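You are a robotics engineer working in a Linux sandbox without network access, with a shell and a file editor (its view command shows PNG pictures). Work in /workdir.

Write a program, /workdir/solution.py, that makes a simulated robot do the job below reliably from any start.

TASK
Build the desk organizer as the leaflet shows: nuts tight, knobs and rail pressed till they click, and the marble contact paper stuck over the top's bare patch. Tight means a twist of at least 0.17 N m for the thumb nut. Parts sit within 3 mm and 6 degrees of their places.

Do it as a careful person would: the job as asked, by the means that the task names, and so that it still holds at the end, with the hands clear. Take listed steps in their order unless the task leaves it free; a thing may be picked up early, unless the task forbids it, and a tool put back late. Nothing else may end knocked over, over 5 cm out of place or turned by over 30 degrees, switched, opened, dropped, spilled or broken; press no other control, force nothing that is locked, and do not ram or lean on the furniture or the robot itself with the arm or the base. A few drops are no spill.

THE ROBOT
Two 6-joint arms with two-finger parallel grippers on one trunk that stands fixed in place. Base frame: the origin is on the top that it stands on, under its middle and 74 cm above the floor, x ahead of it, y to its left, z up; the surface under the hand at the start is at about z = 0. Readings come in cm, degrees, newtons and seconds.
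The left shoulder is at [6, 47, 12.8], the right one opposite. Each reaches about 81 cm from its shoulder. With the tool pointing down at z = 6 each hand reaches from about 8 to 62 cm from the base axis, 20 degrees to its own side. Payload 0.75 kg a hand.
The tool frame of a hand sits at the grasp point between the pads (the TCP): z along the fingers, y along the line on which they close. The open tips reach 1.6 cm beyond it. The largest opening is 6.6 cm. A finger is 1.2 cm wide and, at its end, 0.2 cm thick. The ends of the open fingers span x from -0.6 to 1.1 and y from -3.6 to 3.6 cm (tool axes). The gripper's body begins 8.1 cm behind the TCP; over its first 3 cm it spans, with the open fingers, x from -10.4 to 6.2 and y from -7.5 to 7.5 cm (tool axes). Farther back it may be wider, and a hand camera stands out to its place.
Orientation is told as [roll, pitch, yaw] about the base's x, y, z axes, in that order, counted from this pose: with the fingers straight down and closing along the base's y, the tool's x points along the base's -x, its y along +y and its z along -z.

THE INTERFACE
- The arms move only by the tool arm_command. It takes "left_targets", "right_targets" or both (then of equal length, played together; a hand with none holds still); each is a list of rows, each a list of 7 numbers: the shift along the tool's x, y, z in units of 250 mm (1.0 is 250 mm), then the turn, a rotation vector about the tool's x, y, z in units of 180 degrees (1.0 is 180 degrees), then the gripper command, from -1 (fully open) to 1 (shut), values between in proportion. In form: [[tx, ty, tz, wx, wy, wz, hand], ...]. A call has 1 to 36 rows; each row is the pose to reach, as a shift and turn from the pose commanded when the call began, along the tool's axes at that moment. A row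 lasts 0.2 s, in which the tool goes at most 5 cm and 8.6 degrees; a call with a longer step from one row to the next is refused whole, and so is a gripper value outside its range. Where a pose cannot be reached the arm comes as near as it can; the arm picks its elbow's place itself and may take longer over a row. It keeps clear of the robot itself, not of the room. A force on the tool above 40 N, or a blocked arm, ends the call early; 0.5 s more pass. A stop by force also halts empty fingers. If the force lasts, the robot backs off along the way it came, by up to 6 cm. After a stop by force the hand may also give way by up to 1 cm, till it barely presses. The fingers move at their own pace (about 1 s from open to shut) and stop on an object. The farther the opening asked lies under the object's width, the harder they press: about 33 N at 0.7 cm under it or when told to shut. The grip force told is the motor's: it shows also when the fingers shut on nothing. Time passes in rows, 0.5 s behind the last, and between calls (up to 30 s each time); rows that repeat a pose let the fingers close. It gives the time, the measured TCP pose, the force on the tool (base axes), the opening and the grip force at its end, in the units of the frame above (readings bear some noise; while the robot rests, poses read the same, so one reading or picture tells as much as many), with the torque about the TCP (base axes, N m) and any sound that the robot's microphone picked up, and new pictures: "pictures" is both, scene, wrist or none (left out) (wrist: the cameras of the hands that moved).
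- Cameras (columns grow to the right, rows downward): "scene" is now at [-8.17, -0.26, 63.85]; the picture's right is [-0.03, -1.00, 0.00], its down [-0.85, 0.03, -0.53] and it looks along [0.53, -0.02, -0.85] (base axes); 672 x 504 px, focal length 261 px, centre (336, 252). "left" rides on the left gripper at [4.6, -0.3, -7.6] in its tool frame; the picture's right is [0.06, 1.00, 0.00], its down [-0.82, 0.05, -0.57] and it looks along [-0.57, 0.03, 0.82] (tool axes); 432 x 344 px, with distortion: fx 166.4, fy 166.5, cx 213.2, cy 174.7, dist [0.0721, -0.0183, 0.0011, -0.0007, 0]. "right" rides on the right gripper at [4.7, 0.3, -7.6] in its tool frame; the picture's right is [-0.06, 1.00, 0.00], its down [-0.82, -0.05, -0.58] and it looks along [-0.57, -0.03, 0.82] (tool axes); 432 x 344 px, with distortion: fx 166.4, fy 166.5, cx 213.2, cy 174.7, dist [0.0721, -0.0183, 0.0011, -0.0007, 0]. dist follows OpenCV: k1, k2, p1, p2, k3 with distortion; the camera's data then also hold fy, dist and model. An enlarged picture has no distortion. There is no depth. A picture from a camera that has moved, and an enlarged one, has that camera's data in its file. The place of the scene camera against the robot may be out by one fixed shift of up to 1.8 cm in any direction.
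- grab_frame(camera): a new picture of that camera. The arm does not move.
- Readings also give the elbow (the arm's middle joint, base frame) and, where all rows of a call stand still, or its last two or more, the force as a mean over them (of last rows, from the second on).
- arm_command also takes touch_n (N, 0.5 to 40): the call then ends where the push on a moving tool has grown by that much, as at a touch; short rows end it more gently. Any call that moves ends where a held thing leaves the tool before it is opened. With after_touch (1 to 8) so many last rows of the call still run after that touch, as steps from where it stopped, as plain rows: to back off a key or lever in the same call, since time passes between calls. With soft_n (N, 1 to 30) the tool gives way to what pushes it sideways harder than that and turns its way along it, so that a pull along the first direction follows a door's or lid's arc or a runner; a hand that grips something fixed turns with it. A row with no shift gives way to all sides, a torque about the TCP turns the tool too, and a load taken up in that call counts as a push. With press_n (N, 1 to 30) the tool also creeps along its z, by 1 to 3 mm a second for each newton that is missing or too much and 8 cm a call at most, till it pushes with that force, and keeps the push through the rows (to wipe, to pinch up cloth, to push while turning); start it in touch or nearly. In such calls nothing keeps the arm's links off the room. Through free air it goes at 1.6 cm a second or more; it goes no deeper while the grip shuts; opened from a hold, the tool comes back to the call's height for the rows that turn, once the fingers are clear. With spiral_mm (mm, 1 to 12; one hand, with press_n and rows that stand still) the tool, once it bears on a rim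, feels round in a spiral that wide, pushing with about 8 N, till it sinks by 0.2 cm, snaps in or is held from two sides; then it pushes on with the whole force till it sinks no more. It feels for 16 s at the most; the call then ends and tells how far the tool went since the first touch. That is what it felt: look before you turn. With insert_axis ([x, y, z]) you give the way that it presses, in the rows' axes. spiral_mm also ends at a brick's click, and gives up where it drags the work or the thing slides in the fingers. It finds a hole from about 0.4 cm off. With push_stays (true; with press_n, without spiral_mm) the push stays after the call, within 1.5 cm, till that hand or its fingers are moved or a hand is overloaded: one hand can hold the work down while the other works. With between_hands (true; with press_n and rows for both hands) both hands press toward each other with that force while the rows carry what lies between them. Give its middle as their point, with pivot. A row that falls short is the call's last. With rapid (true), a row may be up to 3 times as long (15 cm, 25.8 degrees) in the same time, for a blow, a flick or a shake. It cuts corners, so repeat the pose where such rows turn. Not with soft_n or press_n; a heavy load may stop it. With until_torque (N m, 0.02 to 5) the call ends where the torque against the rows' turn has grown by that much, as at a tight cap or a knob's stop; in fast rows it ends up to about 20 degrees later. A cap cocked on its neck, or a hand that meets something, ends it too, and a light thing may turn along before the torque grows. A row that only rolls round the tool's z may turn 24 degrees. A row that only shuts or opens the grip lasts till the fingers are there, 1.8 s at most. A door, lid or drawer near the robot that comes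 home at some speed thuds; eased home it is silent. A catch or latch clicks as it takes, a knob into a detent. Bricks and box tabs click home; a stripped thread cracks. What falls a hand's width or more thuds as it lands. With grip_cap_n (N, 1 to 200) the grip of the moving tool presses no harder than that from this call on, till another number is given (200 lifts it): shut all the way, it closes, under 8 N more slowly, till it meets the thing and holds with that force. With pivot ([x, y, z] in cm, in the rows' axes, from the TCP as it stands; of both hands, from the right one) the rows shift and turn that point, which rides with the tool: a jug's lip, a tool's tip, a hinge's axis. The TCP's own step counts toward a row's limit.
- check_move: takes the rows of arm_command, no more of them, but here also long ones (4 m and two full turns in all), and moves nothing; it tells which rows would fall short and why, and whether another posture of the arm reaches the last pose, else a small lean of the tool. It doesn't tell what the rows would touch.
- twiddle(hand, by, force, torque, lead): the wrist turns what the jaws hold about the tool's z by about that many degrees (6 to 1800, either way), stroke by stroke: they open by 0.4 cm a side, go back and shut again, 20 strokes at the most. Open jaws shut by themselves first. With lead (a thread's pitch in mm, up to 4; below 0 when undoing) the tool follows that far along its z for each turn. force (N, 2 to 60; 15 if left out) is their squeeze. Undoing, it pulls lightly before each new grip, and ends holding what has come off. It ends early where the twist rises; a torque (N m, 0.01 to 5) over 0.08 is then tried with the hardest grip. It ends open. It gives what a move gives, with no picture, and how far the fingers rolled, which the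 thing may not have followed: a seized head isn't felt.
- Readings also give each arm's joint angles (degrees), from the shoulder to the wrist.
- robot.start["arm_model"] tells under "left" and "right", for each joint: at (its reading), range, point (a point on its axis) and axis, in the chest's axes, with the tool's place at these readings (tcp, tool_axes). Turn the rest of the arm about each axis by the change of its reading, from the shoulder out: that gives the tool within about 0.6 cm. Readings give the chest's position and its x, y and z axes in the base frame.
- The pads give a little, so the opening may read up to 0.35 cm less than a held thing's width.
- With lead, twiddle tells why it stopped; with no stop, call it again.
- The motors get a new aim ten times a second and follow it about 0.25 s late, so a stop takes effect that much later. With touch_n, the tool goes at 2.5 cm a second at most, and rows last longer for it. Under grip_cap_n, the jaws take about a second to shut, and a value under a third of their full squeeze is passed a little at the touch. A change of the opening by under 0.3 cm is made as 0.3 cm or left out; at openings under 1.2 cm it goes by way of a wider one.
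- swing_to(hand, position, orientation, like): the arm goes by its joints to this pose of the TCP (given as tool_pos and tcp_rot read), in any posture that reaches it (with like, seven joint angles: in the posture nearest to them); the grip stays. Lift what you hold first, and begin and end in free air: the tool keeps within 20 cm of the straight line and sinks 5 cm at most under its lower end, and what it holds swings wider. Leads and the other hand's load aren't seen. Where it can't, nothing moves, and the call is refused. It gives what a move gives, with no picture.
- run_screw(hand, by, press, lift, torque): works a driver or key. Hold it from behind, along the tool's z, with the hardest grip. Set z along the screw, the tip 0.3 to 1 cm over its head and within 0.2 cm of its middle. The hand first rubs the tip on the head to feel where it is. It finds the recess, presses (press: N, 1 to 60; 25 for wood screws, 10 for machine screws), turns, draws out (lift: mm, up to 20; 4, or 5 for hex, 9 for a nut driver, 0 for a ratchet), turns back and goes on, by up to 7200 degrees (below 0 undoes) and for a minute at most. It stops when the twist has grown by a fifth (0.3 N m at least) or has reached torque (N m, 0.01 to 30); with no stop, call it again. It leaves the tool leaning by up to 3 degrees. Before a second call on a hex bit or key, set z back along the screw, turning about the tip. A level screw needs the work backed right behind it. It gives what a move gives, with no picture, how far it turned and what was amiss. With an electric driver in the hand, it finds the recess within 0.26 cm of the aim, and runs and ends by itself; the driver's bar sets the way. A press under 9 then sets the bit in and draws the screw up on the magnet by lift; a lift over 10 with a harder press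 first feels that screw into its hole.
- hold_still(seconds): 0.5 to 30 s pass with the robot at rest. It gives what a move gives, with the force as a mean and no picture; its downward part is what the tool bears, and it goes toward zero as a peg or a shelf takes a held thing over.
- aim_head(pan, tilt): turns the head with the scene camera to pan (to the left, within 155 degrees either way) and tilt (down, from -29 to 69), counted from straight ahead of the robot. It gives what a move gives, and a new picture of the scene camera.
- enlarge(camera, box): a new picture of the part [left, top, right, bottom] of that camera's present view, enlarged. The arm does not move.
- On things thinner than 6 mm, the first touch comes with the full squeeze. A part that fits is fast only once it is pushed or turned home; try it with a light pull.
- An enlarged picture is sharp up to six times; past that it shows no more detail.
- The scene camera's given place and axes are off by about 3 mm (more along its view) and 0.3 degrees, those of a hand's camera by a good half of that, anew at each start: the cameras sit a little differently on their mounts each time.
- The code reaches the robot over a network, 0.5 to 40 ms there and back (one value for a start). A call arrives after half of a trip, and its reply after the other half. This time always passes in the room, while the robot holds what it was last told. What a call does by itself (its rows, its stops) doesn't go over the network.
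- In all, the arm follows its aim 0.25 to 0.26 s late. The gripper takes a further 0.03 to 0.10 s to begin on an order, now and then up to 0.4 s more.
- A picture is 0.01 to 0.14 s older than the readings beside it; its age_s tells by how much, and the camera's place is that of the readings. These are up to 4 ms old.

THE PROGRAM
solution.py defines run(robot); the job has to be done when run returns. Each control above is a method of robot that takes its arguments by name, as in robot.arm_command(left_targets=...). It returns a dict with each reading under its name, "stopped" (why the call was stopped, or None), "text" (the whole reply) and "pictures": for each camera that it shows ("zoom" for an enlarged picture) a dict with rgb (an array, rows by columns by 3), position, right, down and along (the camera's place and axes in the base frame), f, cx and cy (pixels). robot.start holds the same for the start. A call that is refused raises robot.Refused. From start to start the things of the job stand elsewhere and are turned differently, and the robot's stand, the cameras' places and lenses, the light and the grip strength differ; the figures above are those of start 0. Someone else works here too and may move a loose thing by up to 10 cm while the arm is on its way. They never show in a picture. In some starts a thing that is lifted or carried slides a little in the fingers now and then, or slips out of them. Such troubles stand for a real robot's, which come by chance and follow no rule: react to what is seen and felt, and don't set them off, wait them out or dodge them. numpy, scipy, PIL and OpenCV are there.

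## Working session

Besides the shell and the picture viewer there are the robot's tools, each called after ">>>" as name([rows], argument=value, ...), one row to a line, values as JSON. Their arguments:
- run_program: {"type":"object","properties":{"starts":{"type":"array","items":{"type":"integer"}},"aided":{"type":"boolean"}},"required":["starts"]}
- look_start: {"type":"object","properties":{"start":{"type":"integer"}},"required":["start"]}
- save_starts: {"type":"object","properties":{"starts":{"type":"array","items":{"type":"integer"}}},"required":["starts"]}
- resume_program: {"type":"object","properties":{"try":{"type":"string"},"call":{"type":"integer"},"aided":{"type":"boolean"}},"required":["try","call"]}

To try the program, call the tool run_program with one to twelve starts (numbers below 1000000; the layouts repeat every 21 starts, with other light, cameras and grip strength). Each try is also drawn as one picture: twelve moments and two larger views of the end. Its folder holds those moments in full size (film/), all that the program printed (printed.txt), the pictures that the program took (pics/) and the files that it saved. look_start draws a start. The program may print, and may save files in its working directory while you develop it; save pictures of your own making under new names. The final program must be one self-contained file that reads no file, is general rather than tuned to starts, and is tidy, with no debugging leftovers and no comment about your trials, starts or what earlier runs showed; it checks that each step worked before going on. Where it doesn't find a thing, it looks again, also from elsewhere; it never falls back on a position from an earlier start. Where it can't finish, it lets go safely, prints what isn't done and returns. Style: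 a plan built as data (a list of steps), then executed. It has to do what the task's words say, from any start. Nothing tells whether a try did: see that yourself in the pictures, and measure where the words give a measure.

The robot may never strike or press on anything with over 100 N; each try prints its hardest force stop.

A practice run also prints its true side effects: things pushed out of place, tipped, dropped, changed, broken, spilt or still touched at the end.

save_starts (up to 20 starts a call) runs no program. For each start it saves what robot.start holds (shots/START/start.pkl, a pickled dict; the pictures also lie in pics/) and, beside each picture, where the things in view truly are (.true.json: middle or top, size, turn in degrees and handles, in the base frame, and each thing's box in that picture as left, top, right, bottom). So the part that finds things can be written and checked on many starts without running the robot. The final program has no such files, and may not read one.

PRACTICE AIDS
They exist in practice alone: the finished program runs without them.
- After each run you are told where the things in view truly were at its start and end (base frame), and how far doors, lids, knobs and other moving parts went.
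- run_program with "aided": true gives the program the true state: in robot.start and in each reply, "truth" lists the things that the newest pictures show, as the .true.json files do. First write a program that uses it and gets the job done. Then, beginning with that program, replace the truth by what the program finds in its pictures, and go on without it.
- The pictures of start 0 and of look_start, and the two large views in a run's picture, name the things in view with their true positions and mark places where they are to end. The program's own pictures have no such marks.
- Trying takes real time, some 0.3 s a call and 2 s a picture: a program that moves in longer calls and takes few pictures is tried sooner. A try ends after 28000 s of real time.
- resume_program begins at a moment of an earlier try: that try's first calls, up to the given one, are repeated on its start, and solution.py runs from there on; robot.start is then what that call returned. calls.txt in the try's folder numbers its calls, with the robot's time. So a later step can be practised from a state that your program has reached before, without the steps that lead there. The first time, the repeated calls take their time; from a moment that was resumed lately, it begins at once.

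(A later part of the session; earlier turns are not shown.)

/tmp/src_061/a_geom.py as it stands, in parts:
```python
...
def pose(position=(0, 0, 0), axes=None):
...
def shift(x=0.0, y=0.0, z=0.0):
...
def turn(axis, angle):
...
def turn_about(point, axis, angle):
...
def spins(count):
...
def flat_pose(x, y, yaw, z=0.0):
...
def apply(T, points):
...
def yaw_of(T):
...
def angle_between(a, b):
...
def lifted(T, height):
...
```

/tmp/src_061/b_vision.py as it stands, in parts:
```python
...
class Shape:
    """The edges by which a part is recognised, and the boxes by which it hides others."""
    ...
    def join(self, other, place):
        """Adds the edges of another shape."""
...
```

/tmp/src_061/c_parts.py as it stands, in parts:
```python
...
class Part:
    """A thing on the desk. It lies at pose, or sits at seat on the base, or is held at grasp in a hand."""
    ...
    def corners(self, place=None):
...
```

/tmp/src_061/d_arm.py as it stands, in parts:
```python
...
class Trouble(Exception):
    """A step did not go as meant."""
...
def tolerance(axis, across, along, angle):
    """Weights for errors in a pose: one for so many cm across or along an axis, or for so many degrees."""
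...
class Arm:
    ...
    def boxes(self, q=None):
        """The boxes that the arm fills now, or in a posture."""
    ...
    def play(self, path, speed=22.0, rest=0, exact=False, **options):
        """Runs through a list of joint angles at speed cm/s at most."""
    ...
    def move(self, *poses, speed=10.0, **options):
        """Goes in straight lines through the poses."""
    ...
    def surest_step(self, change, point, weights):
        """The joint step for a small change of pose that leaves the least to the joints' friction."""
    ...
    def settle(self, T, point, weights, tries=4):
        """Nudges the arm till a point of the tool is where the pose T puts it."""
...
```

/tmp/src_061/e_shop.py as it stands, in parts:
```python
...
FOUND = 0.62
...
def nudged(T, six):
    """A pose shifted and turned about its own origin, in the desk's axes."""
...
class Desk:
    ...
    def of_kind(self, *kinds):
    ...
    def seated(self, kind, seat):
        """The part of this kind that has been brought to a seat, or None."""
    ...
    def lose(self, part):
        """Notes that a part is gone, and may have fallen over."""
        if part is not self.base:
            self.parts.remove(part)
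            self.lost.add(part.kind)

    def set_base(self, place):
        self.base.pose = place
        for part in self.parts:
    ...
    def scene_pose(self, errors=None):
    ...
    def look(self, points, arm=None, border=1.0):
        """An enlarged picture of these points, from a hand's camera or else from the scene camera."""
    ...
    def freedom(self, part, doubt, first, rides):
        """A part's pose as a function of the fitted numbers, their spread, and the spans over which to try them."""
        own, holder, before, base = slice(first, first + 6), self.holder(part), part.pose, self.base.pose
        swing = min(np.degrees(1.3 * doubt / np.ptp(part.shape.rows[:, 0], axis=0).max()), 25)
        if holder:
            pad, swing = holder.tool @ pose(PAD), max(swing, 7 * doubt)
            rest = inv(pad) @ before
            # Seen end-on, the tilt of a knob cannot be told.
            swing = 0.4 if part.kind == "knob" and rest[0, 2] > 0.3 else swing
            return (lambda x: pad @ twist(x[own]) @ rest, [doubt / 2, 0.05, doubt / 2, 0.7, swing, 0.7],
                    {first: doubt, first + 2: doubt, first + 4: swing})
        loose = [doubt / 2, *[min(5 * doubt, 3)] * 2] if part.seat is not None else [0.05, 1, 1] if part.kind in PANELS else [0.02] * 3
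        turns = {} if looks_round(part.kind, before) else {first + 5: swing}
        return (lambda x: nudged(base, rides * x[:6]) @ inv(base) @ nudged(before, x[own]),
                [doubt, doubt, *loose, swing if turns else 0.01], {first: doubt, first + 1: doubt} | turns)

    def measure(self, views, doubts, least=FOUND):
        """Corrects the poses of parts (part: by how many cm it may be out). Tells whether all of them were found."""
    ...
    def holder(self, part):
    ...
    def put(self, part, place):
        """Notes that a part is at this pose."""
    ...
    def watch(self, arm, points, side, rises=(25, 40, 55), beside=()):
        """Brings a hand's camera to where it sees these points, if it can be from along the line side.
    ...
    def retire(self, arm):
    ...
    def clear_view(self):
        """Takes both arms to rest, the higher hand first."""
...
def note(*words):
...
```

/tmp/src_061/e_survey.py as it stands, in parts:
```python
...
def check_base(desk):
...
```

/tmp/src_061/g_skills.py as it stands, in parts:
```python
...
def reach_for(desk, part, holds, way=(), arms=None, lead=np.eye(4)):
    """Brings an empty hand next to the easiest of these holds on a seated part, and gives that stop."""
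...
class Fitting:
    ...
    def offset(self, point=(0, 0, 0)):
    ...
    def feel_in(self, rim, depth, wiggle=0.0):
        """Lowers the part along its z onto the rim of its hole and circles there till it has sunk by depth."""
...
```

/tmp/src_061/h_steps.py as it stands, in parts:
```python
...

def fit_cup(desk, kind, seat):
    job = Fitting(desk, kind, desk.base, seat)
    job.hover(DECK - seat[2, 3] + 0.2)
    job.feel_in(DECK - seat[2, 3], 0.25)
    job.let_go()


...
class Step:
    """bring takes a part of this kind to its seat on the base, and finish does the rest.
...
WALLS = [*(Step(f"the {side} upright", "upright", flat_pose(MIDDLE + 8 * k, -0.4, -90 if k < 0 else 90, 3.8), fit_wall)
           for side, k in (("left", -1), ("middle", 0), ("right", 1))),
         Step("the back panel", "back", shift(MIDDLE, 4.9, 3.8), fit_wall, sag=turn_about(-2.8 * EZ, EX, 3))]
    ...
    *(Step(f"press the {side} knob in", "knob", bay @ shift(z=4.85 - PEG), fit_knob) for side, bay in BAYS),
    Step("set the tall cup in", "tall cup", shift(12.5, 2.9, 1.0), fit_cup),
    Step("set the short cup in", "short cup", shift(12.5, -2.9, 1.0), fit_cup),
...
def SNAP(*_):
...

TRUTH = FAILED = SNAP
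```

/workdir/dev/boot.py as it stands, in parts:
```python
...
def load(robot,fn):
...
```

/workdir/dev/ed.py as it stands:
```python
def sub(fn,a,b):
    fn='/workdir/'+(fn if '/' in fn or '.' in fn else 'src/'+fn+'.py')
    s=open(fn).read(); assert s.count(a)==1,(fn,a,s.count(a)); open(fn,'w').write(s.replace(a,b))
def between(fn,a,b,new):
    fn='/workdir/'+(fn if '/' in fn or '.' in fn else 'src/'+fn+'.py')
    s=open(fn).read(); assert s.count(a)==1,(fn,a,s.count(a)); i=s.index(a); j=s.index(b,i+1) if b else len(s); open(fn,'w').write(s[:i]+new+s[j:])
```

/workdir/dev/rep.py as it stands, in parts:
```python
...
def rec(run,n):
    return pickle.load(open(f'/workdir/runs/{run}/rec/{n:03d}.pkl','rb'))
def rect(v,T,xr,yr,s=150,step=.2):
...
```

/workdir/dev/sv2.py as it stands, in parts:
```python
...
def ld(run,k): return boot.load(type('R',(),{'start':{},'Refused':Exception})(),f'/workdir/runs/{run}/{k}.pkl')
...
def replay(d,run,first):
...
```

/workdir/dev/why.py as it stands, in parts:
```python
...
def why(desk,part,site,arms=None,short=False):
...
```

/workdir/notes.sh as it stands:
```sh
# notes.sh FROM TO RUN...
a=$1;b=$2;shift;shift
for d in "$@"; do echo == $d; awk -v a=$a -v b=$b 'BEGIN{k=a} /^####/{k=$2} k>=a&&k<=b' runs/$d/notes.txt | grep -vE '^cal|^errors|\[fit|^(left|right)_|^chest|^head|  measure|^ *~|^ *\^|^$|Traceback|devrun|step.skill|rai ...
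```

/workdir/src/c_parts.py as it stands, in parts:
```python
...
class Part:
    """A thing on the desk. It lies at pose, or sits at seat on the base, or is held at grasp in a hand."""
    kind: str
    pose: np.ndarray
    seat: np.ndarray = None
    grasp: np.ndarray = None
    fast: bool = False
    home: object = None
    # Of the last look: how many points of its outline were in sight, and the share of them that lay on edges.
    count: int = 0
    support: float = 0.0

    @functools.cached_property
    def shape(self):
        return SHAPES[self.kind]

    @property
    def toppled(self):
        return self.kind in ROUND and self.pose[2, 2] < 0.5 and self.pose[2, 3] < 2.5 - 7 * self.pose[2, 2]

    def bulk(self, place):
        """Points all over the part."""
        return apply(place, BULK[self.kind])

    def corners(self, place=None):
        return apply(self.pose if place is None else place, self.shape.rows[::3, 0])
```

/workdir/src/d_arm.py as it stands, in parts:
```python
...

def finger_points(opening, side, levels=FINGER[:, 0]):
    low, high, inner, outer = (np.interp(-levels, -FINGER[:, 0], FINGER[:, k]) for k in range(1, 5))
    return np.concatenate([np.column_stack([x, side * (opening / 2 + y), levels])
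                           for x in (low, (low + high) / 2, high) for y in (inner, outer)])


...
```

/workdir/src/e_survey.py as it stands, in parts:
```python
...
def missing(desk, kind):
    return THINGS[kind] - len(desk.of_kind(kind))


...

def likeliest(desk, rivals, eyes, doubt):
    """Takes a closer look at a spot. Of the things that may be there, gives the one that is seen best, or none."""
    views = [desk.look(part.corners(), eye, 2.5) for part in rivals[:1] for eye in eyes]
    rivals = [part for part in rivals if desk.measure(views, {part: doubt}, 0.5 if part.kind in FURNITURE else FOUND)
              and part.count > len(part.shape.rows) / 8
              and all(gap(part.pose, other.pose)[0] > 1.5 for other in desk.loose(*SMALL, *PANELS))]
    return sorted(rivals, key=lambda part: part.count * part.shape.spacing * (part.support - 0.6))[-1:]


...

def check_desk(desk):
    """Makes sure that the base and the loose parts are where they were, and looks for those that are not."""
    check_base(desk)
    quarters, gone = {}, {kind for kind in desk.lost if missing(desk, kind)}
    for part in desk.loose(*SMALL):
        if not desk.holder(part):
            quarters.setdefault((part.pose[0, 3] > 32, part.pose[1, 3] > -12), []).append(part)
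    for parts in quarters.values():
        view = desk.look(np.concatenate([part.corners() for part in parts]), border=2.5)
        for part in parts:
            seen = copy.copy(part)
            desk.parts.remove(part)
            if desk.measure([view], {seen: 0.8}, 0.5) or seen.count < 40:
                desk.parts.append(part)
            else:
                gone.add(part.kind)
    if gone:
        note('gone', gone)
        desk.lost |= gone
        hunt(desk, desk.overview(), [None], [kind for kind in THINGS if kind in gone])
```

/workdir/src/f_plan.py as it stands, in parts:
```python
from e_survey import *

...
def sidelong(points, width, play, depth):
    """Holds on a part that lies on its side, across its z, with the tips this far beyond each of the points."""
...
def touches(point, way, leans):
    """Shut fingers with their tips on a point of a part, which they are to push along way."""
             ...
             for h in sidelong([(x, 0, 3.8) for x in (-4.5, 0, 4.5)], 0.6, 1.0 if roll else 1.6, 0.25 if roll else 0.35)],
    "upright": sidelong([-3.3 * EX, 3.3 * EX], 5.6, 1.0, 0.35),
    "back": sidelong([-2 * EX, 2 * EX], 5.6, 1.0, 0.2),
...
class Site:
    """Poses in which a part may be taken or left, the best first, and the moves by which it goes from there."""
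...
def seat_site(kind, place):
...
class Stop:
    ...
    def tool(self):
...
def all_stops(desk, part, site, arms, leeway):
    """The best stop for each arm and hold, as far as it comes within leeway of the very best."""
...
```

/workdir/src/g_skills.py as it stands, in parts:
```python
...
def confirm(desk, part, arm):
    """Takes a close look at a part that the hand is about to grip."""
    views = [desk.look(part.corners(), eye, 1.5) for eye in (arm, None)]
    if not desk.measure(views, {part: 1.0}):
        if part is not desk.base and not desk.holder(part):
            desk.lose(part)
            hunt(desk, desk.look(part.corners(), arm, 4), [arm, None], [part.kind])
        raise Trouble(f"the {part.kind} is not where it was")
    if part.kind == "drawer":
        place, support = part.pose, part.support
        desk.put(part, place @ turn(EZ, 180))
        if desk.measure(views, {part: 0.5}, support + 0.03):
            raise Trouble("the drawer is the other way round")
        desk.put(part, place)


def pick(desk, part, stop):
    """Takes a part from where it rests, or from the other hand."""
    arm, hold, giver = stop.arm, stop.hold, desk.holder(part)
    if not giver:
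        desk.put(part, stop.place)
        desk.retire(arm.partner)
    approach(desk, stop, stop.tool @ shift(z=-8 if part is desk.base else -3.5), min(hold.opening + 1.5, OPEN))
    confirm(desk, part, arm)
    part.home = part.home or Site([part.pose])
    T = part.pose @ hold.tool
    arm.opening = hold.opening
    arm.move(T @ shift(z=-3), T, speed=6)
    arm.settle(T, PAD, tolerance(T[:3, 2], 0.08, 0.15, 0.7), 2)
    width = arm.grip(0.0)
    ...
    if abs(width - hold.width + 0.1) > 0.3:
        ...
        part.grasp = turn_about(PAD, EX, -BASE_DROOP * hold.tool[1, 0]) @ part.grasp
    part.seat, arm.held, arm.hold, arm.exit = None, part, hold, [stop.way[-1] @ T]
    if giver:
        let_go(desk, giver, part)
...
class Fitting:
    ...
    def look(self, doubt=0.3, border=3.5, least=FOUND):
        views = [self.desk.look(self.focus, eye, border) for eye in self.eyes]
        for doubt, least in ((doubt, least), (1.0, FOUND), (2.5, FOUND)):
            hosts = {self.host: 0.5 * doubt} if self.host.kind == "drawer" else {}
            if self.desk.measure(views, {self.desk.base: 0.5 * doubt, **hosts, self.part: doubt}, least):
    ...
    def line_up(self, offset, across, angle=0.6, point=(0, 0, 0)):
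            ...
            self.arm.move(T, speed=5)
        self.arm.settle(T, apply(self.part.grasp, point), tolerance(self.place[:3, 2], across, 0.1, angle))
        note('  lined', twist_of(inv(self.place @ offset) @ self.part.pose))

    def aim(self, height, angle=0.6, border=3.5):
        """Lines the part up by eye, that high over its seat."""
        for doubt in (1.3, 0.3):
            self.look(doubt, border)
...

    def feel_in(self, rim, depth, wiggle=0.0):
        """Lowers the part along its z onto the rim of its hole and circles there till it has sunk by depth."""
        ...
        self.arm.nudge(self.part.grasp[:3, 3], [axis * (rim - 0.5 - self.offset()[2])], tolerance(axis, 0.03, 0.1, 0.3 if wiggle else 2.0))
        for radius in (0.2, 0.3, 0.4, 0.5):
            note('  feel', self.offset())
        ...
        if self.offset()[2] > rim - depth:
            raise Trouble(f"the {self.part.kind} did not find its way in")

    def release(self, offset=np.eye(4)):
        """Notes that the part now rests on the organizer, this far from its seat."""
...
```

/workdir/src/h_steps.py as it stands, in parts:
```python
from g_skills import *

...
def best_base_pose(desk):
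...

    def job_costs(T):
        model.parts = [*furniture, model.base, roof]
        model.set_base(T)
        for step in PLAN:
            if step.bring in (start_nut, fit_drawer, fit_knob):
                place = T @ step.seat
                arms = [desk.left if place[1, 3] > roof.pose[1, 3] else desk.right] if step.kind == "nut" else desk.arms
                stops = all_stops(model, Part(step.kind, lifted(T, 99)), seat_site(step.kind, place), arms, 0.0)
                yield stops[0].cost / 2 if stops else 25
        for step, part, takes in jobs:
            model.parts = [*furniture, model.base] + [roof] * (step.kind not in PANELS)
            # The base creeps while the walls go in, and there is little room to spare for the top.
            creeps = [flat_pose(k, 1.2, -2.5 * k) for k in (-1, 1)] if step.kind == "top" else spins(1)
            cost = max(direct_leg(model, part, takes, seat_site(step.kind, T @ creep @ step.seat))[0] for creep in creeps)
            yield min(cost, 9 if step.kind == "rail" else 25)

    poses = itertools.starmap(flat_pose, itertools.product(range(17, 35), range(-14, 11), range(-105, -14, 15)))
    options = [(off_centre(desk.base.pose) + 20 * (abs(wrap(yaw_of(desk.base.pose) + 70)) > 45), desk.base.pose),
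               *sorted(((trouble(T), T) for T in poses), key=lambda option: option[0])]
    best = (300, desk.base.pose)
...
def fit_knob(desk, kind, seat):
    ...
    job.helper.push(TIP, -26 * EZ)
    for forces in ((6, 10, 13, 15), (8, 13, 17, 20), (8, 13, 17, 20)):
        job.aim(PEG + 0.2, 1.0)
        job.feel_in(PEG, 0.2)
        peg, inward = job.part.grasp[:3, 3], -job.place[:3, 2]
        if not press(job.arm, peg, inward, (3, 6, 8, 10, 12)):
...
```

```bash
cd /workdir/dev; cat > /tmp/e.py <<'E'
from ed import *
# knob
sub('g_skills','''        for doubt, least in ((doubt, least), (1.0, FOUND), (2.5, FOUND)):
''','''        for doubt, least in ((doubt, least), (1.0, FOUND), (2.5, FOUND), (doubt, 0.45 if self.part.kind == "knob" else 1)):
''')
sub('g_skills','''    def aim(self, height, angle=0.6, border=3.5):
        """Lines the part up by eye, that high over its seat."""
        for doubt in (1.3, 0.3):''','''    def aim(self, height, angle=0.6, border=3.5, doubts=(1.3, 0.3)):
        """Lines the part up by eye, that high over its seat."""
        for doubt in doubts:''')
sub('g_skills','''tolerance(self.place[:3, 2], across, 0.1, angle))
''','''tolerance(self.place[:3, 2], across, 0.1, angle))
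        if across < 0.05:
            self.arm.settle(T, apply(self.part.grasp, point), tolerance(self.place[:3, 2], 2 * across, 0.2, 4 * angle), 3)
''')
sub('g_skills','''    def release(self''','''    def peck(self, depth):
        """Dabs the part at the face before it in a widening spiral, and ends where it went in."""
        arm, axes, heights = self.arm, self.place[:3, :3], []
        down, *asides = (arm.surest_step(np.append(axes @ change, [0] * 3), self.part.grasp[:3, 3], tolerance(axes[:, 2], 0.03, 0.1, 2.0))
                         for change in [-depth * EZ, *(0.075 * np.sqrt(k) * turn(EZ, 137.5 * k)[:3, 0] for k in range(45))])
        spots = arm.goal + np.array(asides)
        for before, spot in itertools.pairwise([spots[0], *spots]):
            arm.play([before, spot, spot + down], 2.5, exact=True)
            heights.append(self.offset()[2])
            note('  peck', self.offset())
            if np.ptp(heights) > 0.25:
                break
        if heights[-1] > min(heights):
            arm.play([spot, spots[np.argmin(heights)], spots[np.argmin(heights)] + down], 2.5, exact=True)

    def release(self''')
sub('h_steps','''    for forces in ((6, 10, 13, 15), (8, 13, 17, 20), (8, 13, 17, 20)):
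        job.aim(PEG + 0.2, 1.0)
        job.feel_in(PEG, 0.2)
''','''    for tries, forces in enumerate(((6, 10, 13, 15), (8, 13, 17), (8, 13, 17, 20))):
        job.aim(PEG + 0.2, 1.0, doubts=(1.0, 0.3) if tries else (0.25, 0.15))
        if tries:
            job.peck(0.85)
        else:
            with contextlib.suppress(Missed):
                job.feel_in(PEG, 0.2, radii=(0.2, 0.3))
''')
sub('g_skills','''def feel_in(self, rim, depth, wiggle=0.0):''','''def feel_in(self, rim, depth, wiggle=0.0, radii=(0.2, 0.3, 0.4, 0.5)):''')
sub('g_skills','''for radius in (0.2, 0.3, 0.4, 0.5):''','''for radius in radii:''')
sub('g_skills','''raise Trouble(f"the {self.part.kind} did not find''','''raise Missed(f"the {self.part.kind} did not find''')
sub('d_arm','''def finger_points(''','''class Missed(Trouble):
    """A part has not found its hole."""


def finger_points(''')
# drawers
sub('f_plan','''    "upright": sidelong(''','''    "drawer": [h for x in (-3.3, 3.3) for h in fan([x, 0.8, -1.5], -EY, EX, 0.4, 1.4, (-50, -30, -10), 1.5)
               + fan([0.9 * x, -0.2, 0], -np.sign(x) * EX, EY, 4.3, 1.8, (-40, 0, 40), 2.5)],
    "upright": sidelong(''')
sub('h_steps','''        for step in PLAN:
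            if step.bring in (start_nut, fit_drawer, fit_knob):
                place = T @ step.seat
                arms = [desk.left if place[1, 3] > roof.pose[1, 3] else desk.right] if step.kind == "nut" else desk.arms
                stops = all_stops(model, Part(step.kind, lifted(T, 99)), seat_site(step.kind, place), arms, 0.0)
                yield stops[0].cost / 2 if stops else 25
        for step, part, takes in jobs:
            model.parts = [*furniture, model.base] + [roof] * (step.kind not in PANELS)
            # The base creeps while the walls go in, and there is little room to spare for the top.
''','''        for step in PLAN:
            if step.bring in (start_nut, fit_drawer, fit_knob):
                yield seat_cost(step, T)
        for step, part, takes in jobs:
            model.parts = [*furniture, model.base] + [roof] * (step.kind not in PANELS)
            # The base creeps while the walls go in, and there is little room to spare for the top and the drawers.
''')
sub('h_steps','''        model.parts = [*furniture, model.base, roof]
        model.set_base(T)
''','''        model.parts = [*furniture, model.base, roof]
''')
sub('h_steps','''    def job_costs(T):''','''    def seat_cost(step, T):
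        model.set_base(T)
        arms = [desk.left if step.seat[0, 3] < MIDDLE else desk.right] if step.kind == "nut" else desk.arms
        stops = all_stops(model, Part(step.kind, lifted(T, 99)), seat_site(step.kind, T @ step.seat), arms, 0.0)
        return stops[0].cost / 2 if stops else 25

    def job_costs(T):''')
sub('h_steps','''            yield min(cost, 9 if step.kind == "rail" else 25)
''','''            yield min(cost, 9 if step.kind == "rail" else 25)
        for step, k in itertools.product(PLAN, (-1, 1)):
            if step.kind == "drawer":
                yield seat_cost(step, T @ flat_pose(k, 0, 1.5 * k)) / 3
''')
# leaning parts, pushed keepers
sub('c_parts','''    home: object = None
''','''    leaning: bool = False
    home: object = None
''')
sub('e_shop','''        loose = [doubt / 2, *[min(5 * doubt, 3)] * 2] if part.seat is not None else [0.05, 1, 1] if part.kind in PANELS else [0.02] * 3
''','''        loose = [doubt, 6 * doubt, 6 * doubt] if part.leaning else [0.05, 1, 1] if part.kind in PANELS else [0.02] * 3
        loose = loose if part.seat is None else [doubt / 2, *[min(5 * doubt, 3)] * 2]
''')
sub('e_shop','''        if part is not self.base:
            self.parts.remove(part)
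            self.lost.add(part.kind)
''','''        self.lost.add(part.kind)
        if part is not self.base:
            self.parts.remove(part)
''')
sub('e_survey','''def likeliest(''','''def recognise(desk, views, part, doubt, least=FOUND):
    """Measures a loose part, and tells whether it is there. After a fall, one side of it may rest on something."""
    found = desk.measure(views, {part: doubt}, least)
    if part.kind not in desk.lost or part.kind in ROUND or not 0.3 < part.support < 0.78:
        return found
    flat, ray = part.pose, (desk.scene_pose() - part.pose)[:3, 3]
    level = min(flat[:3, :3].T, key=lambda axis: abs(axis[2]))
    best = (part.pose, part.support, part.count, part.leaning)
    for spin, tilt in itertools.product(spins(4), (4, 8, 14) if part is desk.base else (8, 20, 35)):
        T = nudged(flat, np.append(np.zeros(3), tilt * apply(spin, level)))
        desk.put(part, pose(-ray / ray[2] * part.corners(T)[:, 2].min()) @ T)
        part.leaning = True
        if desk.measure(views, {part: doubt}, 0.6) and desk.measure(views, {part: 0.3}, max(best[1] + 0.03, 0.82)):
            best, found = (part.pose, part.support, part.count, True), True
    place, part.support, part.count, part.leaning = best
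    desk.put(part, place)
    return found


def likeliest(''')
sub('e_survey','''if desk.measure(views, {part: doubt}, 0.5 if part.kind in FURNITURE else FOUND)''','''if recognise(desk, views, part, doubt, 0.5 if part.kind in FURNITURE else FOUND)''')
sub('g_skills','''    if not desk.measure(views, {part: 1.0}):
''','''    if not (desk.measure(views, {part: 1.0}) if desk.holder(part) else recognise(desk, views, part, 1.0)):
''')
sub('g_skills','''    part.seat, arm.held, arm.hold, arm.exit = None, part, hold, [stop.way[-1] @ T]
''','''    part.seat, part.leaning, arm.held, arm.hold, arm.exit = None, False, part, hold, [stop.way[-1] @ T]
''')
sub('e_survey','''def check_desk(desk):
    """Makes sure that the base and the loose parts are where they were, and looks for those that are not."""
    check_base(desk)
''','''def check_keeper(desk, keeper):
    """Follows the rack or the peeling stand, with what it still holds, if it has been pushed."""
    homes = [keeper.pose @ home for kind, _, home in HOMES if kind == keeper.kind]
    kept = [part for part in desk.loose(*PANELS, "paper") if min(gap(part.pose, home)[0] for home in homes) < 1.5]
    shape, rest, before = Shape(), copy.copy(desk), keeper.pose
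    for box, half in [(inv(before) @ part.pose @ part.shape.boxes[0][0], part.shape.boxes[0][1]) for part in (keeper, *kept)]:
        shape.join(Shape(0.5).box(np.zeros(3), 2 * half), box).boxes.append((box, half))
    rest.parts = [part for part in desk.parts if part not in (keeper, *kept)]
    views = [desk.look(keeper.corners(), border=8)] if kept else []
    best = Part("group", before)
    for doubt in (0.5, 2.0, 4.0, 8.0) if kept else ():
        group = Part("group", before)
        group.shape = shape
        if best.support < 0.85 and rest.measure(views, {group: doubt}, max(best.support + 0.06, FOUND)):
            best = group
    note('  keeper', keeper.kind, best.support, np.array(gap(best.pose, before)))
    if np.greater(gap(best.pose, before), (0.5, 2)).any():
        for part in (keeper, *kept):
            desk.put(part, best.pose @ inv(before) @ part.pose)


def check_desk(desk):
    """Makes sure that the base and the loose parts are where they were, and looks for those that are not."""
    check_base(desk)
    for keeper in desk.of_kind("rack", "stand"):
        check_keeper(desk, keeper)
''')
E
python3 - < /tmp/e.py; grep -n "def load" -A10 boot.py | cut -c1-200; awk '/^#### 5/{on=1} on' ../runs/061_start88/notes.txt | grep -n -E "fit |gone|measure back|####" | head -8 | cut -c1-100;  awk '/^gone/{on=1} on' ../runs/061_start88/notes.txt | head -4 | cut -c1-100; grep -B3 FAILED ../runs/061_start101/notes.txt | head -12 | cut -c1-120
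```

```text
39:def load(robot,fn):
40-    n,desk=pickle.load(open(fn,'rb'));r=Proxy(robot,n)
41-    desk.left.partner,desk.right.partner=desk.right,desk.left
42-    if not hasattr(desk,'greys'): desk.greys={'scene':[],'left':[],'right':[]}
43-    for a in desk.arms:
44-        if a.hold is not None:
45-            for hs in [*HOLDS.values(),*FIRST_HOLDS.values()]:
46-                for h in hs:
47-                    if np.allclose(h.tool,a.hold.tool) and h.width==a.hold.width: a.hold=h
48-    for o in (desk,*desk.arms): o.robot=r
49-    return desk
1:#### 5 fit the back panel call 272 t 359.3 real 991 cpu 115
2:  [fit 128 call 273]
4:  [fit 129 call 274]
6:  [fit 130 call 274]
8:  [fit 131 call 274]
10:  [fit 132 call 275]
12:  [fit 133 call 275]
14:  [fit 134 call 276]
gone {'back'}
  [fit 175 call 314]
  measure back 0.18 [143] [-0.64  0.22 -0.    0.47  0.41 -2.1 ]
  [fit 176 call 315]
  [fit 67 call 85]
  measure base 1.0 [356, 515] [-0.02  0.03  0.01 -0.    0.    0.03]
  gripped base 0.54 [ 0.12 -0.02  0.04  0.04  0.05 -0.24]
FAILED Traceback (most recent call last):
--
leg base True left 3.19 0.0 [63.23 22.9  95.93 -1.88 60.43 -3.05] [  68.51   43.     60.58   -1.88   75.68 -109.25] []
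  [fit 90 call 120]
  measure base 0.59 [332, 441] [-0.5  -0.15  0.01  0.01  0.    0.4 ]
FAILED Traceback (most recent call last):
--
leg base True left 6.19 0.0 [63.23 22.9  95.93 -1.88 60.43 -3.06] [  68.51   43.     60.58   -1.88   75.68 -109.25] []
  [fit 113 call 150]
```

```bash
cd /workdir/dev; python3 - <<'E'
from ed import *
sub('e_survey','THINGS[kind] - len','THINGS.get(kind, 1) - len')
E
cd /tmp; cat > /tmp/t1.py <<'E'
import sys,pickle;sys.path.insert(0,'/workdir/dev')
from sv2 import *
e_survey.note=print
def rec(run,n):
    d,v,db=pickle.load(open(f'/workdir/runs/{run}/rec/{n:03d}.pkl','rb'));d.scene=ld(run,'s1').scene;return d,v,db
d,v,db=rec('061_start101',90);d.lost.add('base');t=time.time()
print(recognise(d,v,d.base,1.0),d.base.support,apply(d.base.pose,[0,0,4.2]),yaw_of(d.base.pose),angle_between(d.base.pose[:3,2],EZ),time.time()-t)
run='061_start88';d=ld(run,'s5')
import os
names=sorted(glob.glob(f'/workdir/runs/{run}/pics/*_zoom.json'))
f0=json.load(open(f'/workdir/runs/{run}/pics/004_zoom.json'))
firsts=[int(os.path.basename(n).split('_')[0]) for n in names if (j:=json.load(open(n)))['f']==f0['f'] and j['cx']==f0['cx'] and j['cy']==f0['cy']]
v=replay(d,run,firsts[1]);d.look=lambda *a,**k:v;t=time.time()
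for k in d.of_kind('rack','stand'): check_keeper(d,k)
print([(p.kind,p.pose[:2,3],yaw_of(p.pose)) for p in d.loose(*PANELS)],time.time()-t)
d.parts.remove(d.loose('back')[0]);check_keeper(d,d.of_kind('rack')[0])
rng=np.random.default_rng(0)
for s in (84,85,86,90,92,93,95,99,100,102):
    run=f'061_start{s}';d=ld(run,'s1');v=replay(d,run,4);d.look=lambda *a,**k:v;o=[];e_survey.note=lambda *w:o.append((round(w[2],2),w[3].round(1).tolist()))
    for k in d.of_kind('rack','stand'): check_keeper(d,k)
    for k,kinds in (('rack',PANELS),('stand',['paper'])):
        m=shift(*rng.uniform(-3,3,2));b=d.of_kind(k)[0].pose
        for p in d.of_kind(k,*kinds): p.pose=m@p.pose
        check_keeper(d,d.of_kind(k)[0]);o[-1]=(o[-1][0],'err',round(float(gap(b,d.of_kind(k)[0].pose)[0]),1))
    print(s,o)
E
python3 /tmp/t1.py 2>&1 | grep -v "^  measure" | cut -c1-220 | tail -20
```

```text
True 0.9902777777777778 [19.155  6.176  6.286] 21.9555825301769 8.574808272290879 4.325938940048218
  keeper rack 0.868421052631579 [2.517 3.874]
  keeper stand 0.9890510948905109 [0.039 0.278]
[('back', array([23.591, 22.622]), -69.34416111306663), ('top', array([27.942, 24.297]), -69.06189299759191)] 0.46360182762145996
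  keeper rack 0.8986486486486487 [0.025 0.006]
84 [(0.91, [0.0, 0.2]), (0.97, [0.0, 0.3]), (0.91, 'err', 0.0), (0.97, 'err', 0.0)]
85 [(0.93, [0.0, 0.2]), (0.98, [0.0, 0.2]), (0.93, 'err', 0.0), (0.87, 'err', 1.5)]
86 [(0.88, [0.0, 0.1]), (0.99, [0.1, 0.2]), (0.89, 'err', 2.1), (0.99, 'err', 0.1)]
90 [(0.93, [0.1, 0.0]), (0.99, [0.0, 0.1]), (0.93, 'err', 0.1), (0.99, 'err', 0.0)]
92 [(0.95, [0.1, 0.1]), (0.94, [0.0, 0.6]), (0.95, 'err', 0.1), (0.94, 'err', 0.0)]
93 [(0.97, [0.1, 0.1]), (0.99, [0.0, 0.2]), (0.97, 'err', 0.1), (0.99, 'err', 0.0)]
95 [(0.94, [0.1, 0.1]), (0.99, [0.0, 0.2]), (0.88, 'err', 1.0), (0.99, 'err', 0.0)]
99 [(0.93, [0.1, 0.4]), (0.98, [0.0, 0.7]), (0.93, 'err', 0.1), (0.98, 'err', 0.0)]
100 [(0.98, [0.1, 0.1]), (0.98, [0.1, 0.1]), (0.98, 'err', 0.1), (0.98, 'err', 0.1)]
102 [(0.94, [0.1, 0.1]), (0.98, [0.0, 0.2]), (0.94, 'err', 0.1), (0.98, 'err', 0.0)]
```

```bash
cd /workdir/dev; cat > /tmp/e.py <<'E'
from ed import *
sub('e_survey','''if best.support < 0.85 and rest.measure(views, {group: doubt}, max(best.support + 0.06, FOUND)):''','''if best.support < 0.95 and rest.measure(views, {group: doubt}, max(best.support + 0.02 + 0.01 * doubt, FOUND)):''')
sub('h_steps','''def fit_cup(''','''def overhang(desk, back, seat):
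    """How far the upper edge of the back panel stands out, as a hand's camera sees it from the side; or None."""
    least, out, place = 0.7, None, desk.base.pose @ seat
    for arm, x in zip(desk.arms, (-8.45, 8.45)):
        end = apply(place, [[x, 0, z] for z in range(-2, 3)])
        if out is None and desk.watch(arm, end, place[:3, 0], (15, 25, 40)):
            views = [desk.look(end, arm, 7)]
            for tilt in (0, 3.5, 7):
                desk.put(back, desk.base.pose @ seat @ turn_about(-2.8 * EZ, EX, -tilt))
                if desk.measure(views, {desk.base: 0.6, back: 0.15}, least):
                    least, out = back.support, apply(inv(seat) @ back.seat, 2.8 * EZ)[1]
            desk.retire(arm)
    note('  overhang', out, least)
    desk.put(back, desk.base.pose @ seat)
    return out


def straighten_back(desk, kind, seat):
    """The drawers bear on the back panel while the knobs go in. If it has tipped out, the fingertips tip it back."""
    back, outward = desk.seated(kind, seat), pose(0.8 * desk.base.pose[:3, 1])
    for depth in (0.1, 0.2, 0.3):
        if (overhang(desk, back, seat) or 0) < 0.3 and not (FORCE and depth == 0.1):
            return
        stop = reach_for(desk, back, touches([0, 0.2, 0.5], -EY, (30, 40, 50, 58)), [outward], lead=outward)
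        desk.measure([desk.look(desk.base.corners(), eye) for eye in (stop.arm, None)], {desk.base: 0.5})
        T = back.pose @ shift(y=-depth) @ stop.hold.tool
        stop.arm.move(outward @ T, T, T, outward @ T, *stop.arm.exit, speed=3)
        desk.clear_view()
    raise Trouble("the back panel leans outwards")


def fit_cup(''')
sub('h_steps','''    Step("set the tall cup in"''','''    Step("straighten the back panel", "back", WALLS[-1].seat, finish=straighten_back),
    Step("set the tall cup in"''')
sub('h_steps','''TRUTH = FAILED = SNAP''','''TRUTH = FAILED = SNAP
FORCE = True''')
E
python3 - < /tmp/e.py; cd ..; sh notes.sh 13 13 061_start92 061_start102 | grep -v TRUE | cut -c1-110 | head -50; grep -n "def measure\|def look\|def fake" -A6 dev/fake.py | head -40 | cut -c1-200
```

```text
== 061_start92
#### 13 tighten the nuts call 509 t 639.8 real 1447 cpu 110
reach nut left .05 [51.01 16.78 92.59 -.16 68.35 3.72] []
reach nut right .04 [57.82 26.97 76.34 -1.24 75.05 3.7] []
 bite left -122.17 .14 .37 2.38 [.04 -.09 .08] 
 bite left -49.56 .14 .3 2.38 [.01 .03 .04] 
 bite left -140.31 .14 .28 2.38 [-. -. .03] 
 bite left -49.99 .14 .24 2.38 [-. .02 .02] 
 bite left -121.69 .14 .29 2.38 [.07 .04 .01] 
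 bite left -49.91 .14 .24 2.38 [-.01 -.02 .] 
 bite right -42.9 .15 .16 2.34 [-.07 -.2 -.08] 
 bite right -31.37 .15 .15 2.38 [-.02 -.01 -.05] 
 bite right -120.23 .15 .17 2.38 [-.1 .06 -.02] 
 bite right -31.45 .15 .21 2.34 [-.05 -.02 -.02] 
 bite right -121.13 .15 .19 2.38 [.03 -.04 -.03] 
 bite right -31.5 .15 .17 2.38 [-.05 .05 .01] 
 bite right -121.38 .15 .15 2.38 [-.1 -.07 .05] 
 bite right -31.65 .15 .19 2.38 [-.05 .08 .07] 
 bite right -121.42 .15 .16 2.38 [-.01 -.08 .05] 
 bite right -31.71 .15 .18 2.38 [.05 .04 .1] 
 bite right -121.51 .15 .18 2.38 [.06 -.02 .07] 
 bite right -31.28 .15 .17 2.38 [-.05 .21 .08] 
 bite right -120.84 .15 .19 2.38 [-.02 -.1 .05] 
 bite right -31.62 .15 .18 2.38 [-.01 .14 .03] 
 bite right -121.8 .15 .13 2.38 [-.08 .02 -.03] 
 bite right -31.32 .15 .17 2.38 [-.05 .09 -.04] 
 bite right -121.05 .15 .2 2.38 [. .03 -.07] 
 bite right -32.0 .15 .15 2.38 [.01 .02 .06] 
 bite right -121.21 .15 .18 2.38 [.16 -.04 .05] 
 bite right -30.59 .15 .23 2.38 [-.02 .13 .03] 
 bite right -122.45 .15 .2 2.38 [-.11 -.02 .03] 
 bite right -30.78 .15 .19 2.38 [.04 .04 -.02] 
 bite right -121.41 .15 .2 2.38 [.05 -. .] 
 bite right -31.63 .15 .17 2.38 [-.04 .04 .] 
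d_arm.Trouble: a nut does not come up tight
reach nut left .05 [50.99 16.79 92.57 -.15 68.36 3.48] []
reach nut right .03 [57.88 26.92 76.4 -1.24 75.03 -40.98] []
 bite right -121.49 .13 .16 2.38 [.06 .01 .09] 
 bite right -32.44 .13 .22 2.34 [-.03 -.01 .08] 
 bite right -121.09 .13 .2 2.38 [.04 .09 .03] 
 bite right -31.3 .13 .21 2.38 [-.03 .08 -.01] 
 bite right -121.26 .13 .18 2.38 [-.04 -.02 -.05] 
 bite right -31.41 .13 .19 2.38 [. .11 -.03] 
 bite right -121.33 .13 .23 2.38 [.03 -.02 -.06] 
 bite right -31.66 .13 .26 2.34 [-.01 .18 -.11] 
 bite right -139.89 .13 .25 2.34 [.03 . -.12] 
== 061_start102
#### 13 tighten the nuts call 544 t 679.3 real 1477 cpu 119
reach nut left .0 [48.98 10.1 101.67 4.52 66.47 3.63] []
reach nut right .0 [59.9 31.14 69.33 -1.07 80.88 3.6] []
```

```bash
cd /workdir; sh notes.sh 13 13 061_start102 | grep -v TRUE | cut -c1-110 | sed -n 5,26p; sed -n 1,200p dev/fake.py | grep -n -i "measure\|RUN\|FIRST" | cut -c1-220; grep -n "FORCE" src/*.py
```

```text
 bite left -122.01 .13 .34 2.38 [.04 -.08 .02] 
 bite left -49.88 .13 .27 2.38 [.09 .02 .] 
 bite left -139.74 .13 .23 2.38 [-.02 .01 .02] 
 bite left -31.78 .13 .26 2.38 [.06 .03 .01] 
 bite left -139.65 .13 .2 2.37 [.01 -.06 .05] 
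 bite left -31.6 .13 .23 2.38 [.04 .04 .05] 
 bite right -121.59 .17 .13 2.37 [.16 -.07 .08] 
 bite right 47.63 .17 .13 2.37 [.04 .01 .12] 
 bite right -121.13 .17 .2 2.37 [.01 -.02 .04] 
 bite right -31.51 .17 .19 2.37 [-.01 -.01 .01] 
 bite right -121.41 .17 .24 2.37 [. -.04 -.03] 
 bite right -31.38 .17 .33 2.39 [-.22 .19 -.04] 
 bite right -117.94 .17 .14 2.06 [.59 -.2 .01] 
 if not wind(arm, 25):
 regrip(arm, middle, 90 * (len(bites) % 2) - 160)
d_arm.Trouble: the fingers came off the nut
reach nut left .0 [48.98 10.14 101.62 4.52 66.48 2.54] []
reach nut right .03 [60.29 30.71 70.07 -1.07 80.57 -39.9] []
 bite right -121.95 .13 .24 2.37 [.2 -.08 .14] 
 bite right -30.98 .13 .28 2.37 [.01 .12 .18] 
 bite right -140.72 .13 .28 2.38 [-.09 -. .09] 
 bite right -50.2 .13 .26 2.38 [.02 .01 .09] 
24:Desk.measure=lambda *a:True
41:    if os.environ.get('RUN'):
43:        d=boot.load(type('R',(),{'start':{},'Refused':Exception})(),'/workdir/runs/'+os.environ['RUN']+'.pkl')
61:        for step in PLAN[int(os.environ.get('FIRST',1)):int(os.environ.get('LAST',99))+1]:
src/h_steps.py:423:        if (overhang(desk, back, seat) or 0) < 0.3 and not (FORCE and depth == 0.1):
src/h_steps.py:598:FORCE = True
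```

```bash
cd /workdir/dev; for r in 061_start90 061_start93 061_start86; do RUN=$r/s19 FIRST=19 LAST=22 timeout 200 python3 fake.py 0 2>&1 | tail -5 | cut -c1-400; done
```

```text
  keeper rack 0.0 [0. 0.]
  keeper stand 0.0 [0. 0.]
0 knobL4 
   !!straighten the back panel: the back is out of reach straighten_back:425>reach_for:156
 sim 114 cpu 7
  keeper rack 0.0 [0. 0.]
  keeper stand 0.0 [0. 0.]
0 knobL7 [6s] 
   !!straighten the back panel: the back panel leans outwards straighten_back:430
 sim 175 cpu 13
  keeper rack 0.0 [0. 0.]
  keeper stand 0.0 [0. 0.]
0 knobR6 [6s] 
   !!straighten the back panel: the back panel leans outwards straighten_back:430
 shorR4 sim 172 cpu 13
```

```bash
cd /tmp; cat > /tmp/t2.py <<'E'
import sys;sys.argv=sys.argv[:1]+['0'];sys.path.insert(0,'/workdir/dev')
from wy import *
for s in (90,92,93,86,102,99):
    d=ld(f'061_start{s}','s20');b=d.of_kind('back')[0];d.put(b,d.base.pose@WALLS[-1].seat);out=pose(0.8*d.base.pose[:3,1])
    for z,leans in ((0.5,(30,40,50,58)),(0,(45,55,63)),(-0.5,(50,60,68))):
        site=Site([b.pose],[out],touches([0,0.2,z],-EY,leans));t=time.time()
        st=all_stops(d,b,site,d.arms,0.0)
        print(s,z,[(x.arm.name,round(x.cost,1),x.q.round().tolist(),x.hold.tool[:3,2].round(2).tolist()) for x in st[:1]],round(time.time()-t))
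        if not st: why(d,b,site,short=True)
E
python3 /tmp/t2.py 2>&1 | cut -c1-260
```

```text
90 0.5 [] 0
   l {'bas+kno+upr+upr+top+dra+rac+Non': 1, 'bas+nut+kno+upr+top+dra+upr+Non': 1, 'bas+kno+upr+dra+top+upr+Non': 1, 'bas+nut+kno+upr+dra+upr+top+Non': 1, 'bas+nut+dra+kno+upr+upr+top+dra+Non': 1, 'bas+dra+nut+upr+kno+upr+dra+top': 1, 'bas+dra+nut+upr+kno+dra+t
   r {'.': 81, 'kno+dra+upr+upr+top+dra': 2, 'kno+kno+dra+upr+dra+upr+top': 2, 'bas+dra+kno+upr+dra+Non+top+upr': 2, 'bas+kno+dra+kno+upr+upr+dra+top': 1, 'upr+upr+dra+dra+upr+top': 1, 'kno+kno+dra+dra+upr+top': 2, 'Non+upr+upr+upr+dra+dra+top': 1, 'bas+kno+kn
90 0 [] 0
   l {'bas+nut+kno+upr+top+upr+dra+rac+Non': 1, 'bas+nut+kno+upr+dra+upr+top+rac+Non': 2, 'bas+nut+kno+upr+top+dra+upr+rac+Non': 2, 'bas+kno+upr+top+dra+upr+rac+Non': 2, 'bas+upr+kno+nut+Non+top+dra+upr': 1, 'bas+nut+kno+upr+dra+upr+top': 1, 'bas+kno+upr+nut+N
   r {'.': 57, 'Non+blo': 1, 'bas+dra+nut+upr+dra+upr+top': 1, 'dra+kno+upr+dra+upr+top': 2, 'bas+dra+nut+upr+upr+dra+top': 3, 'dra+kno+nut+upr+upr+dra+top': 2, 'dra+dra+upr+top': 8, 'bas+kno+upr+nut+Non+top+dra+upr': 1, 'bas+nut+kno+upr+dra+upr+top+Non': 2, '
90 -0.5 [] 0
   l {'bas+kno+nut+upr+upr+top+dra+rac+Non': 1, 'bas+kno+upr+nut+top+upr+dra+rac+Non': 1, 'bas+kno+nut+upr+upr+dra+top+rac+Non': 1, '.': 65, 'bas+upr+kno+nut+Non+upr+dra+top': 1, 'bas+kno+nut+upr+top+dra+upr': 1, 'bas+upr+nut+Non+dra+upr+top': 1, 'bas+kno+nut+
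   r {'.': 53, 'Non+blo': 1, 'top+blo': 2, 'top+lea+Non+blo': 1, 'top+blo+Non': 1, 'bas+kno+dra+nut+upr+dra+upr+top': 1, 'dra+kno+nut+upr+dra+top+upr': 2, 'bas+dra+nut+upr+dra+upr+top': 2, 'bas+kno+nut+upr+upr+dra+top': 1, 'dra+dra+upr+top': 7, 'bas+dra+nut+up
92 0.5 [] 0
   l {'bas+dra+kno+upr+upr+dra+top+Non': 2, 'bas+nut+kno+upr+top+upr+dra+Non': 3, 'bas+dra+kno+upr+top+upr+dra+Non': 4, 'bas+nut+kno+upr+upr+top+dra+Non': 1, 'bas+nut+dra+kno+upr+upr+dra+top+Non': 2, 'bas+dra+kno+upr+nut+upr+top+dra': 1, 'bas+dra+nut+kno+upr+t
   r {'.': 91, 'kno+dra+upr+upr+dra+top': 2, 'kno+kno+dra+upr+upr+top+dra': 2, 'bas+dra+kno+upr+top+Non+upr+dra': 2, 'bas+kno+kno+dra+upr+upr+dra+top': 2, 'upr+upr+dra+dra+upr+top': 1, 'kno+kno+upr+dra+dra+top': 2, 'Non+upr+upr+upr+dra+dra+top': 1, 'bas+nut+dr
92 0 [] 0
   l {'bas+dra+kno+nut+upr+rac+top+upr+dra+Non': 1, 'bas+nut+kno+upr+upr+dra+top+Non': 2, 'bas+dra+nut+kno+upr+top+upr+dra+Non': 1, 'bas+kno+upr+top+upr+dra+Non': 1, 'bas+dra+kno+upr+Non+nut+top+upr+dra': 1, 'bas+dra+nut+kno+upr+upr+top+dra': 1, 'bas+dra+kno+u
   r {'.': 62, 'Non+blo': 1, 'dra+dra+upr+top': 7, 'kno+dra+dra+upr+top': 1, 'bas+dra+nut+upr+upr+top+dra': 2, 'dra+nut+kno+upr+upr+dra+top': 1, 'dra+kno+upr+dra+upr+top': 1, 'bas+kno+upr+nut+Non+top+upr+dra': 1, 'bas+nut+kno+upr+upr+dra+top+Non': 2, 'bas+kno+
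92 -0.5 [] 0
   l {'bas+kno+nut+upr+upr+dra+top+rac+Non': 1, 'bas+kno+upr+nut+top+upr+dra+Non': 1, 'bas+dra+kno+nut+upr+dra+upr+top+Non': 2, '.': 58, 'bas+dra+kno+nut+upr+Non+upr+dra+top': 1, 'bas+dra+nut+kno+upr+dra+top+upr': 1, 'bas+dra+kno+upr+nut+dra+Non+upr+top': 1, '
   r {'.': 57, 'Non+blo': 1, 'top+blo': 2, 'top+Non+blo': 1, 'top+blo+Non': 1, 'dra+dra+upr+top': 8, 'bas+dra+nut+upr+dra+upr+top': 2, 'bas+dra+kno+nut+upr+upr+dra+top': 1, 'dra+kno+nut+upr+dra+top+upr': 1, 'bas+kno+upr+nut+Non+upr+dra+top': 1, 'bas+nut+kno+up
93 0.5 [('right', np.float64(3.1), [48.0, 54.0, 55.0, 53.0, 82.0, 123.0], [-0.32, -0.77, -0.56])] 1
93 0 [('left', np.float64(3.4), [43.0, 52.0, 57.0, 42.0, 101.0, 106.0], [0.35, -0.71, -0.61])] 0
93 -0.5 [('left', np.float64(2.4), [44.0, 49.0, 61.0, 40.0, 95.0, 15.0], [0.38, -0.64, -0.66])] 0
86 0.5 [('left', np.float64(3.2), [40.0, 52.0, 58.0, 47.0, 97.0, 109.0], [0.32, -0.77, -0.56])] 1
86 0 [('left', np.float64(2.9), [40.0, 50.0, 61.0, 46.0, 92.0, 18.0], [0.35, -0.71, -0.61])] 0
86 -0.5 [('left', np.float64(2.5), [41.0, 46.0, 67.0, 44.0, 85.0, 17.0], [0.38, -0.64, -0.66])] 0
102 0.5 [('left', np.float64(3.5), [35.0, 49.0, 58.0, 48.0, 94.0, 18.0], [0.38, -0.64, -0.66])] 1
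102 0 [('left', np.float64(2.8), [35.0, 54.0, 52.0, 49.0, 100.0, 19.0], [0.35, -0.71, -0.61])] 0
102 -0.5 [('left', np.float64(2.5), [35.0, 50.0, 59.0, 48.0, 93.0, 17.0], [0.38, -0.64, -0.66])] 0
99 0.5 [('right', np.float64(2.9), [41.0, 55.0, 51.0, 54.0, 98.0, 27.0], [-0.32, -0.77, -0.56])] 0
99 0 [('right', np.float64(2.9), [41.0, 51.0, 58.0, 52.0, 92.0, 25.0], [-0.35, -0.71, -0.61])] 0
99 -0.5 [('right', np.float64(2.9), [42.0, 48.0, 64.0, 50.0, 85.0, 24.0], [-0.38, -0.64, -0.66])] 0
```

```bash
cd /tmp; cat > /tmp/t2.py <<'E'
import sys;sys.argv=sys.argv[:1]+['0'];sys.path.insert(0,'/workdir/dev')
from wy import *
for s in (90,92):
    d=ld(f'061_start{s}','s20');b=d.of_kind('back')[0];d.put(b,d.base.pose@WALLS[-1].seat);out=pose(0.8*d.base.pose[:3,1])
    for x,(z,leans) in itertools.product((-7.5,7.5),((0,(45,55,63)),(-0.5,(50,60,64,68)),(-1.2,(60,66,70,74)))):
        site=Site([b.pose],[out],touches([x,0.2,z],-EY,leans));t=time.time()
        st=all_stops(d,b,site,d.arms,0.0)
        print(s,x,z,[(x.arm.name,round(float(x.cost),1),x.q.round().tolist(),x.hold.tool[:3,2].round(2).tolist()) for x in st[:1]])
E
python3 /tmp/t2.py 2>&1 | cut -c1-200
```

```text
90 -7.5 0 [('left', 5.3, [29.0, 64.0, 44.0, 62.0, 105.0, -89.0], [0.61, -0.71, -0.35])]
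90 -7.5 -0.5 [('left', 4.1, [29.0, 59.0, 54.0, 62.0, 98.0, -94.0], [0.66, -0.64, -0.38])]
90 -7.5 -1.2 [('left', 3.9, [34.0, 53.0, 52.0, 39.0, 91.0, 22.0], [0.43, -0.5, -0.75])]
90 7.5 0 [('right', 3.3, [27.0, 54.0, 63.0, 63.0, 96.0, -101.0], [-0.61, -0.71, -0.35])]
90 7.5 -0.5 [('right', 3.2, [32.0, 53.0, 53.0, 43.0, 96.0, 18.0], [-0.38, -0.64, -0.66])]
90 7.5 -1.2 [('right', 3.5, [33.0, 45.0, 67.0, 40.0, 82.0, 16.0], [-0.43, -0.5, -0.75])]
92 -7.5 0 [('left', 3.2, [27.0, 53.0, 66.0, 59.0, 98.0, -104.0], [0.61, -0.71, -0.35])]
92 -7.5 -0.5 [('left', 2.9, [32.0, 50.0, 60.0, 40.0, 96.0, 13.0], [0.38, -0.64, -0.66])]
92 -7.5 -1.2 [('left', 3.8, [32.0, 42.0, 72.0, 38.0, 82.0, 11.0], [0.43, -0.5, -0.75])]
92 7.5 0 [('right', 3.5, [37.0, 57.0, 46.0, 46.0, 98.0, 29.0], [-0.35, -0.71, -0.61])]
92 7.5 -0.5 [('right', 2.7, [37.0, 53.0, 54.0, 44.0, 91.0, 27.0], [-0.38, -0.64, -0.66])]
92 7.5 -1.2 [('right', 3.8, [38.0, 45.0, 67.0, 41.0, 77.0, 24.0], [-0.43, -0.5, -0.75])]
```

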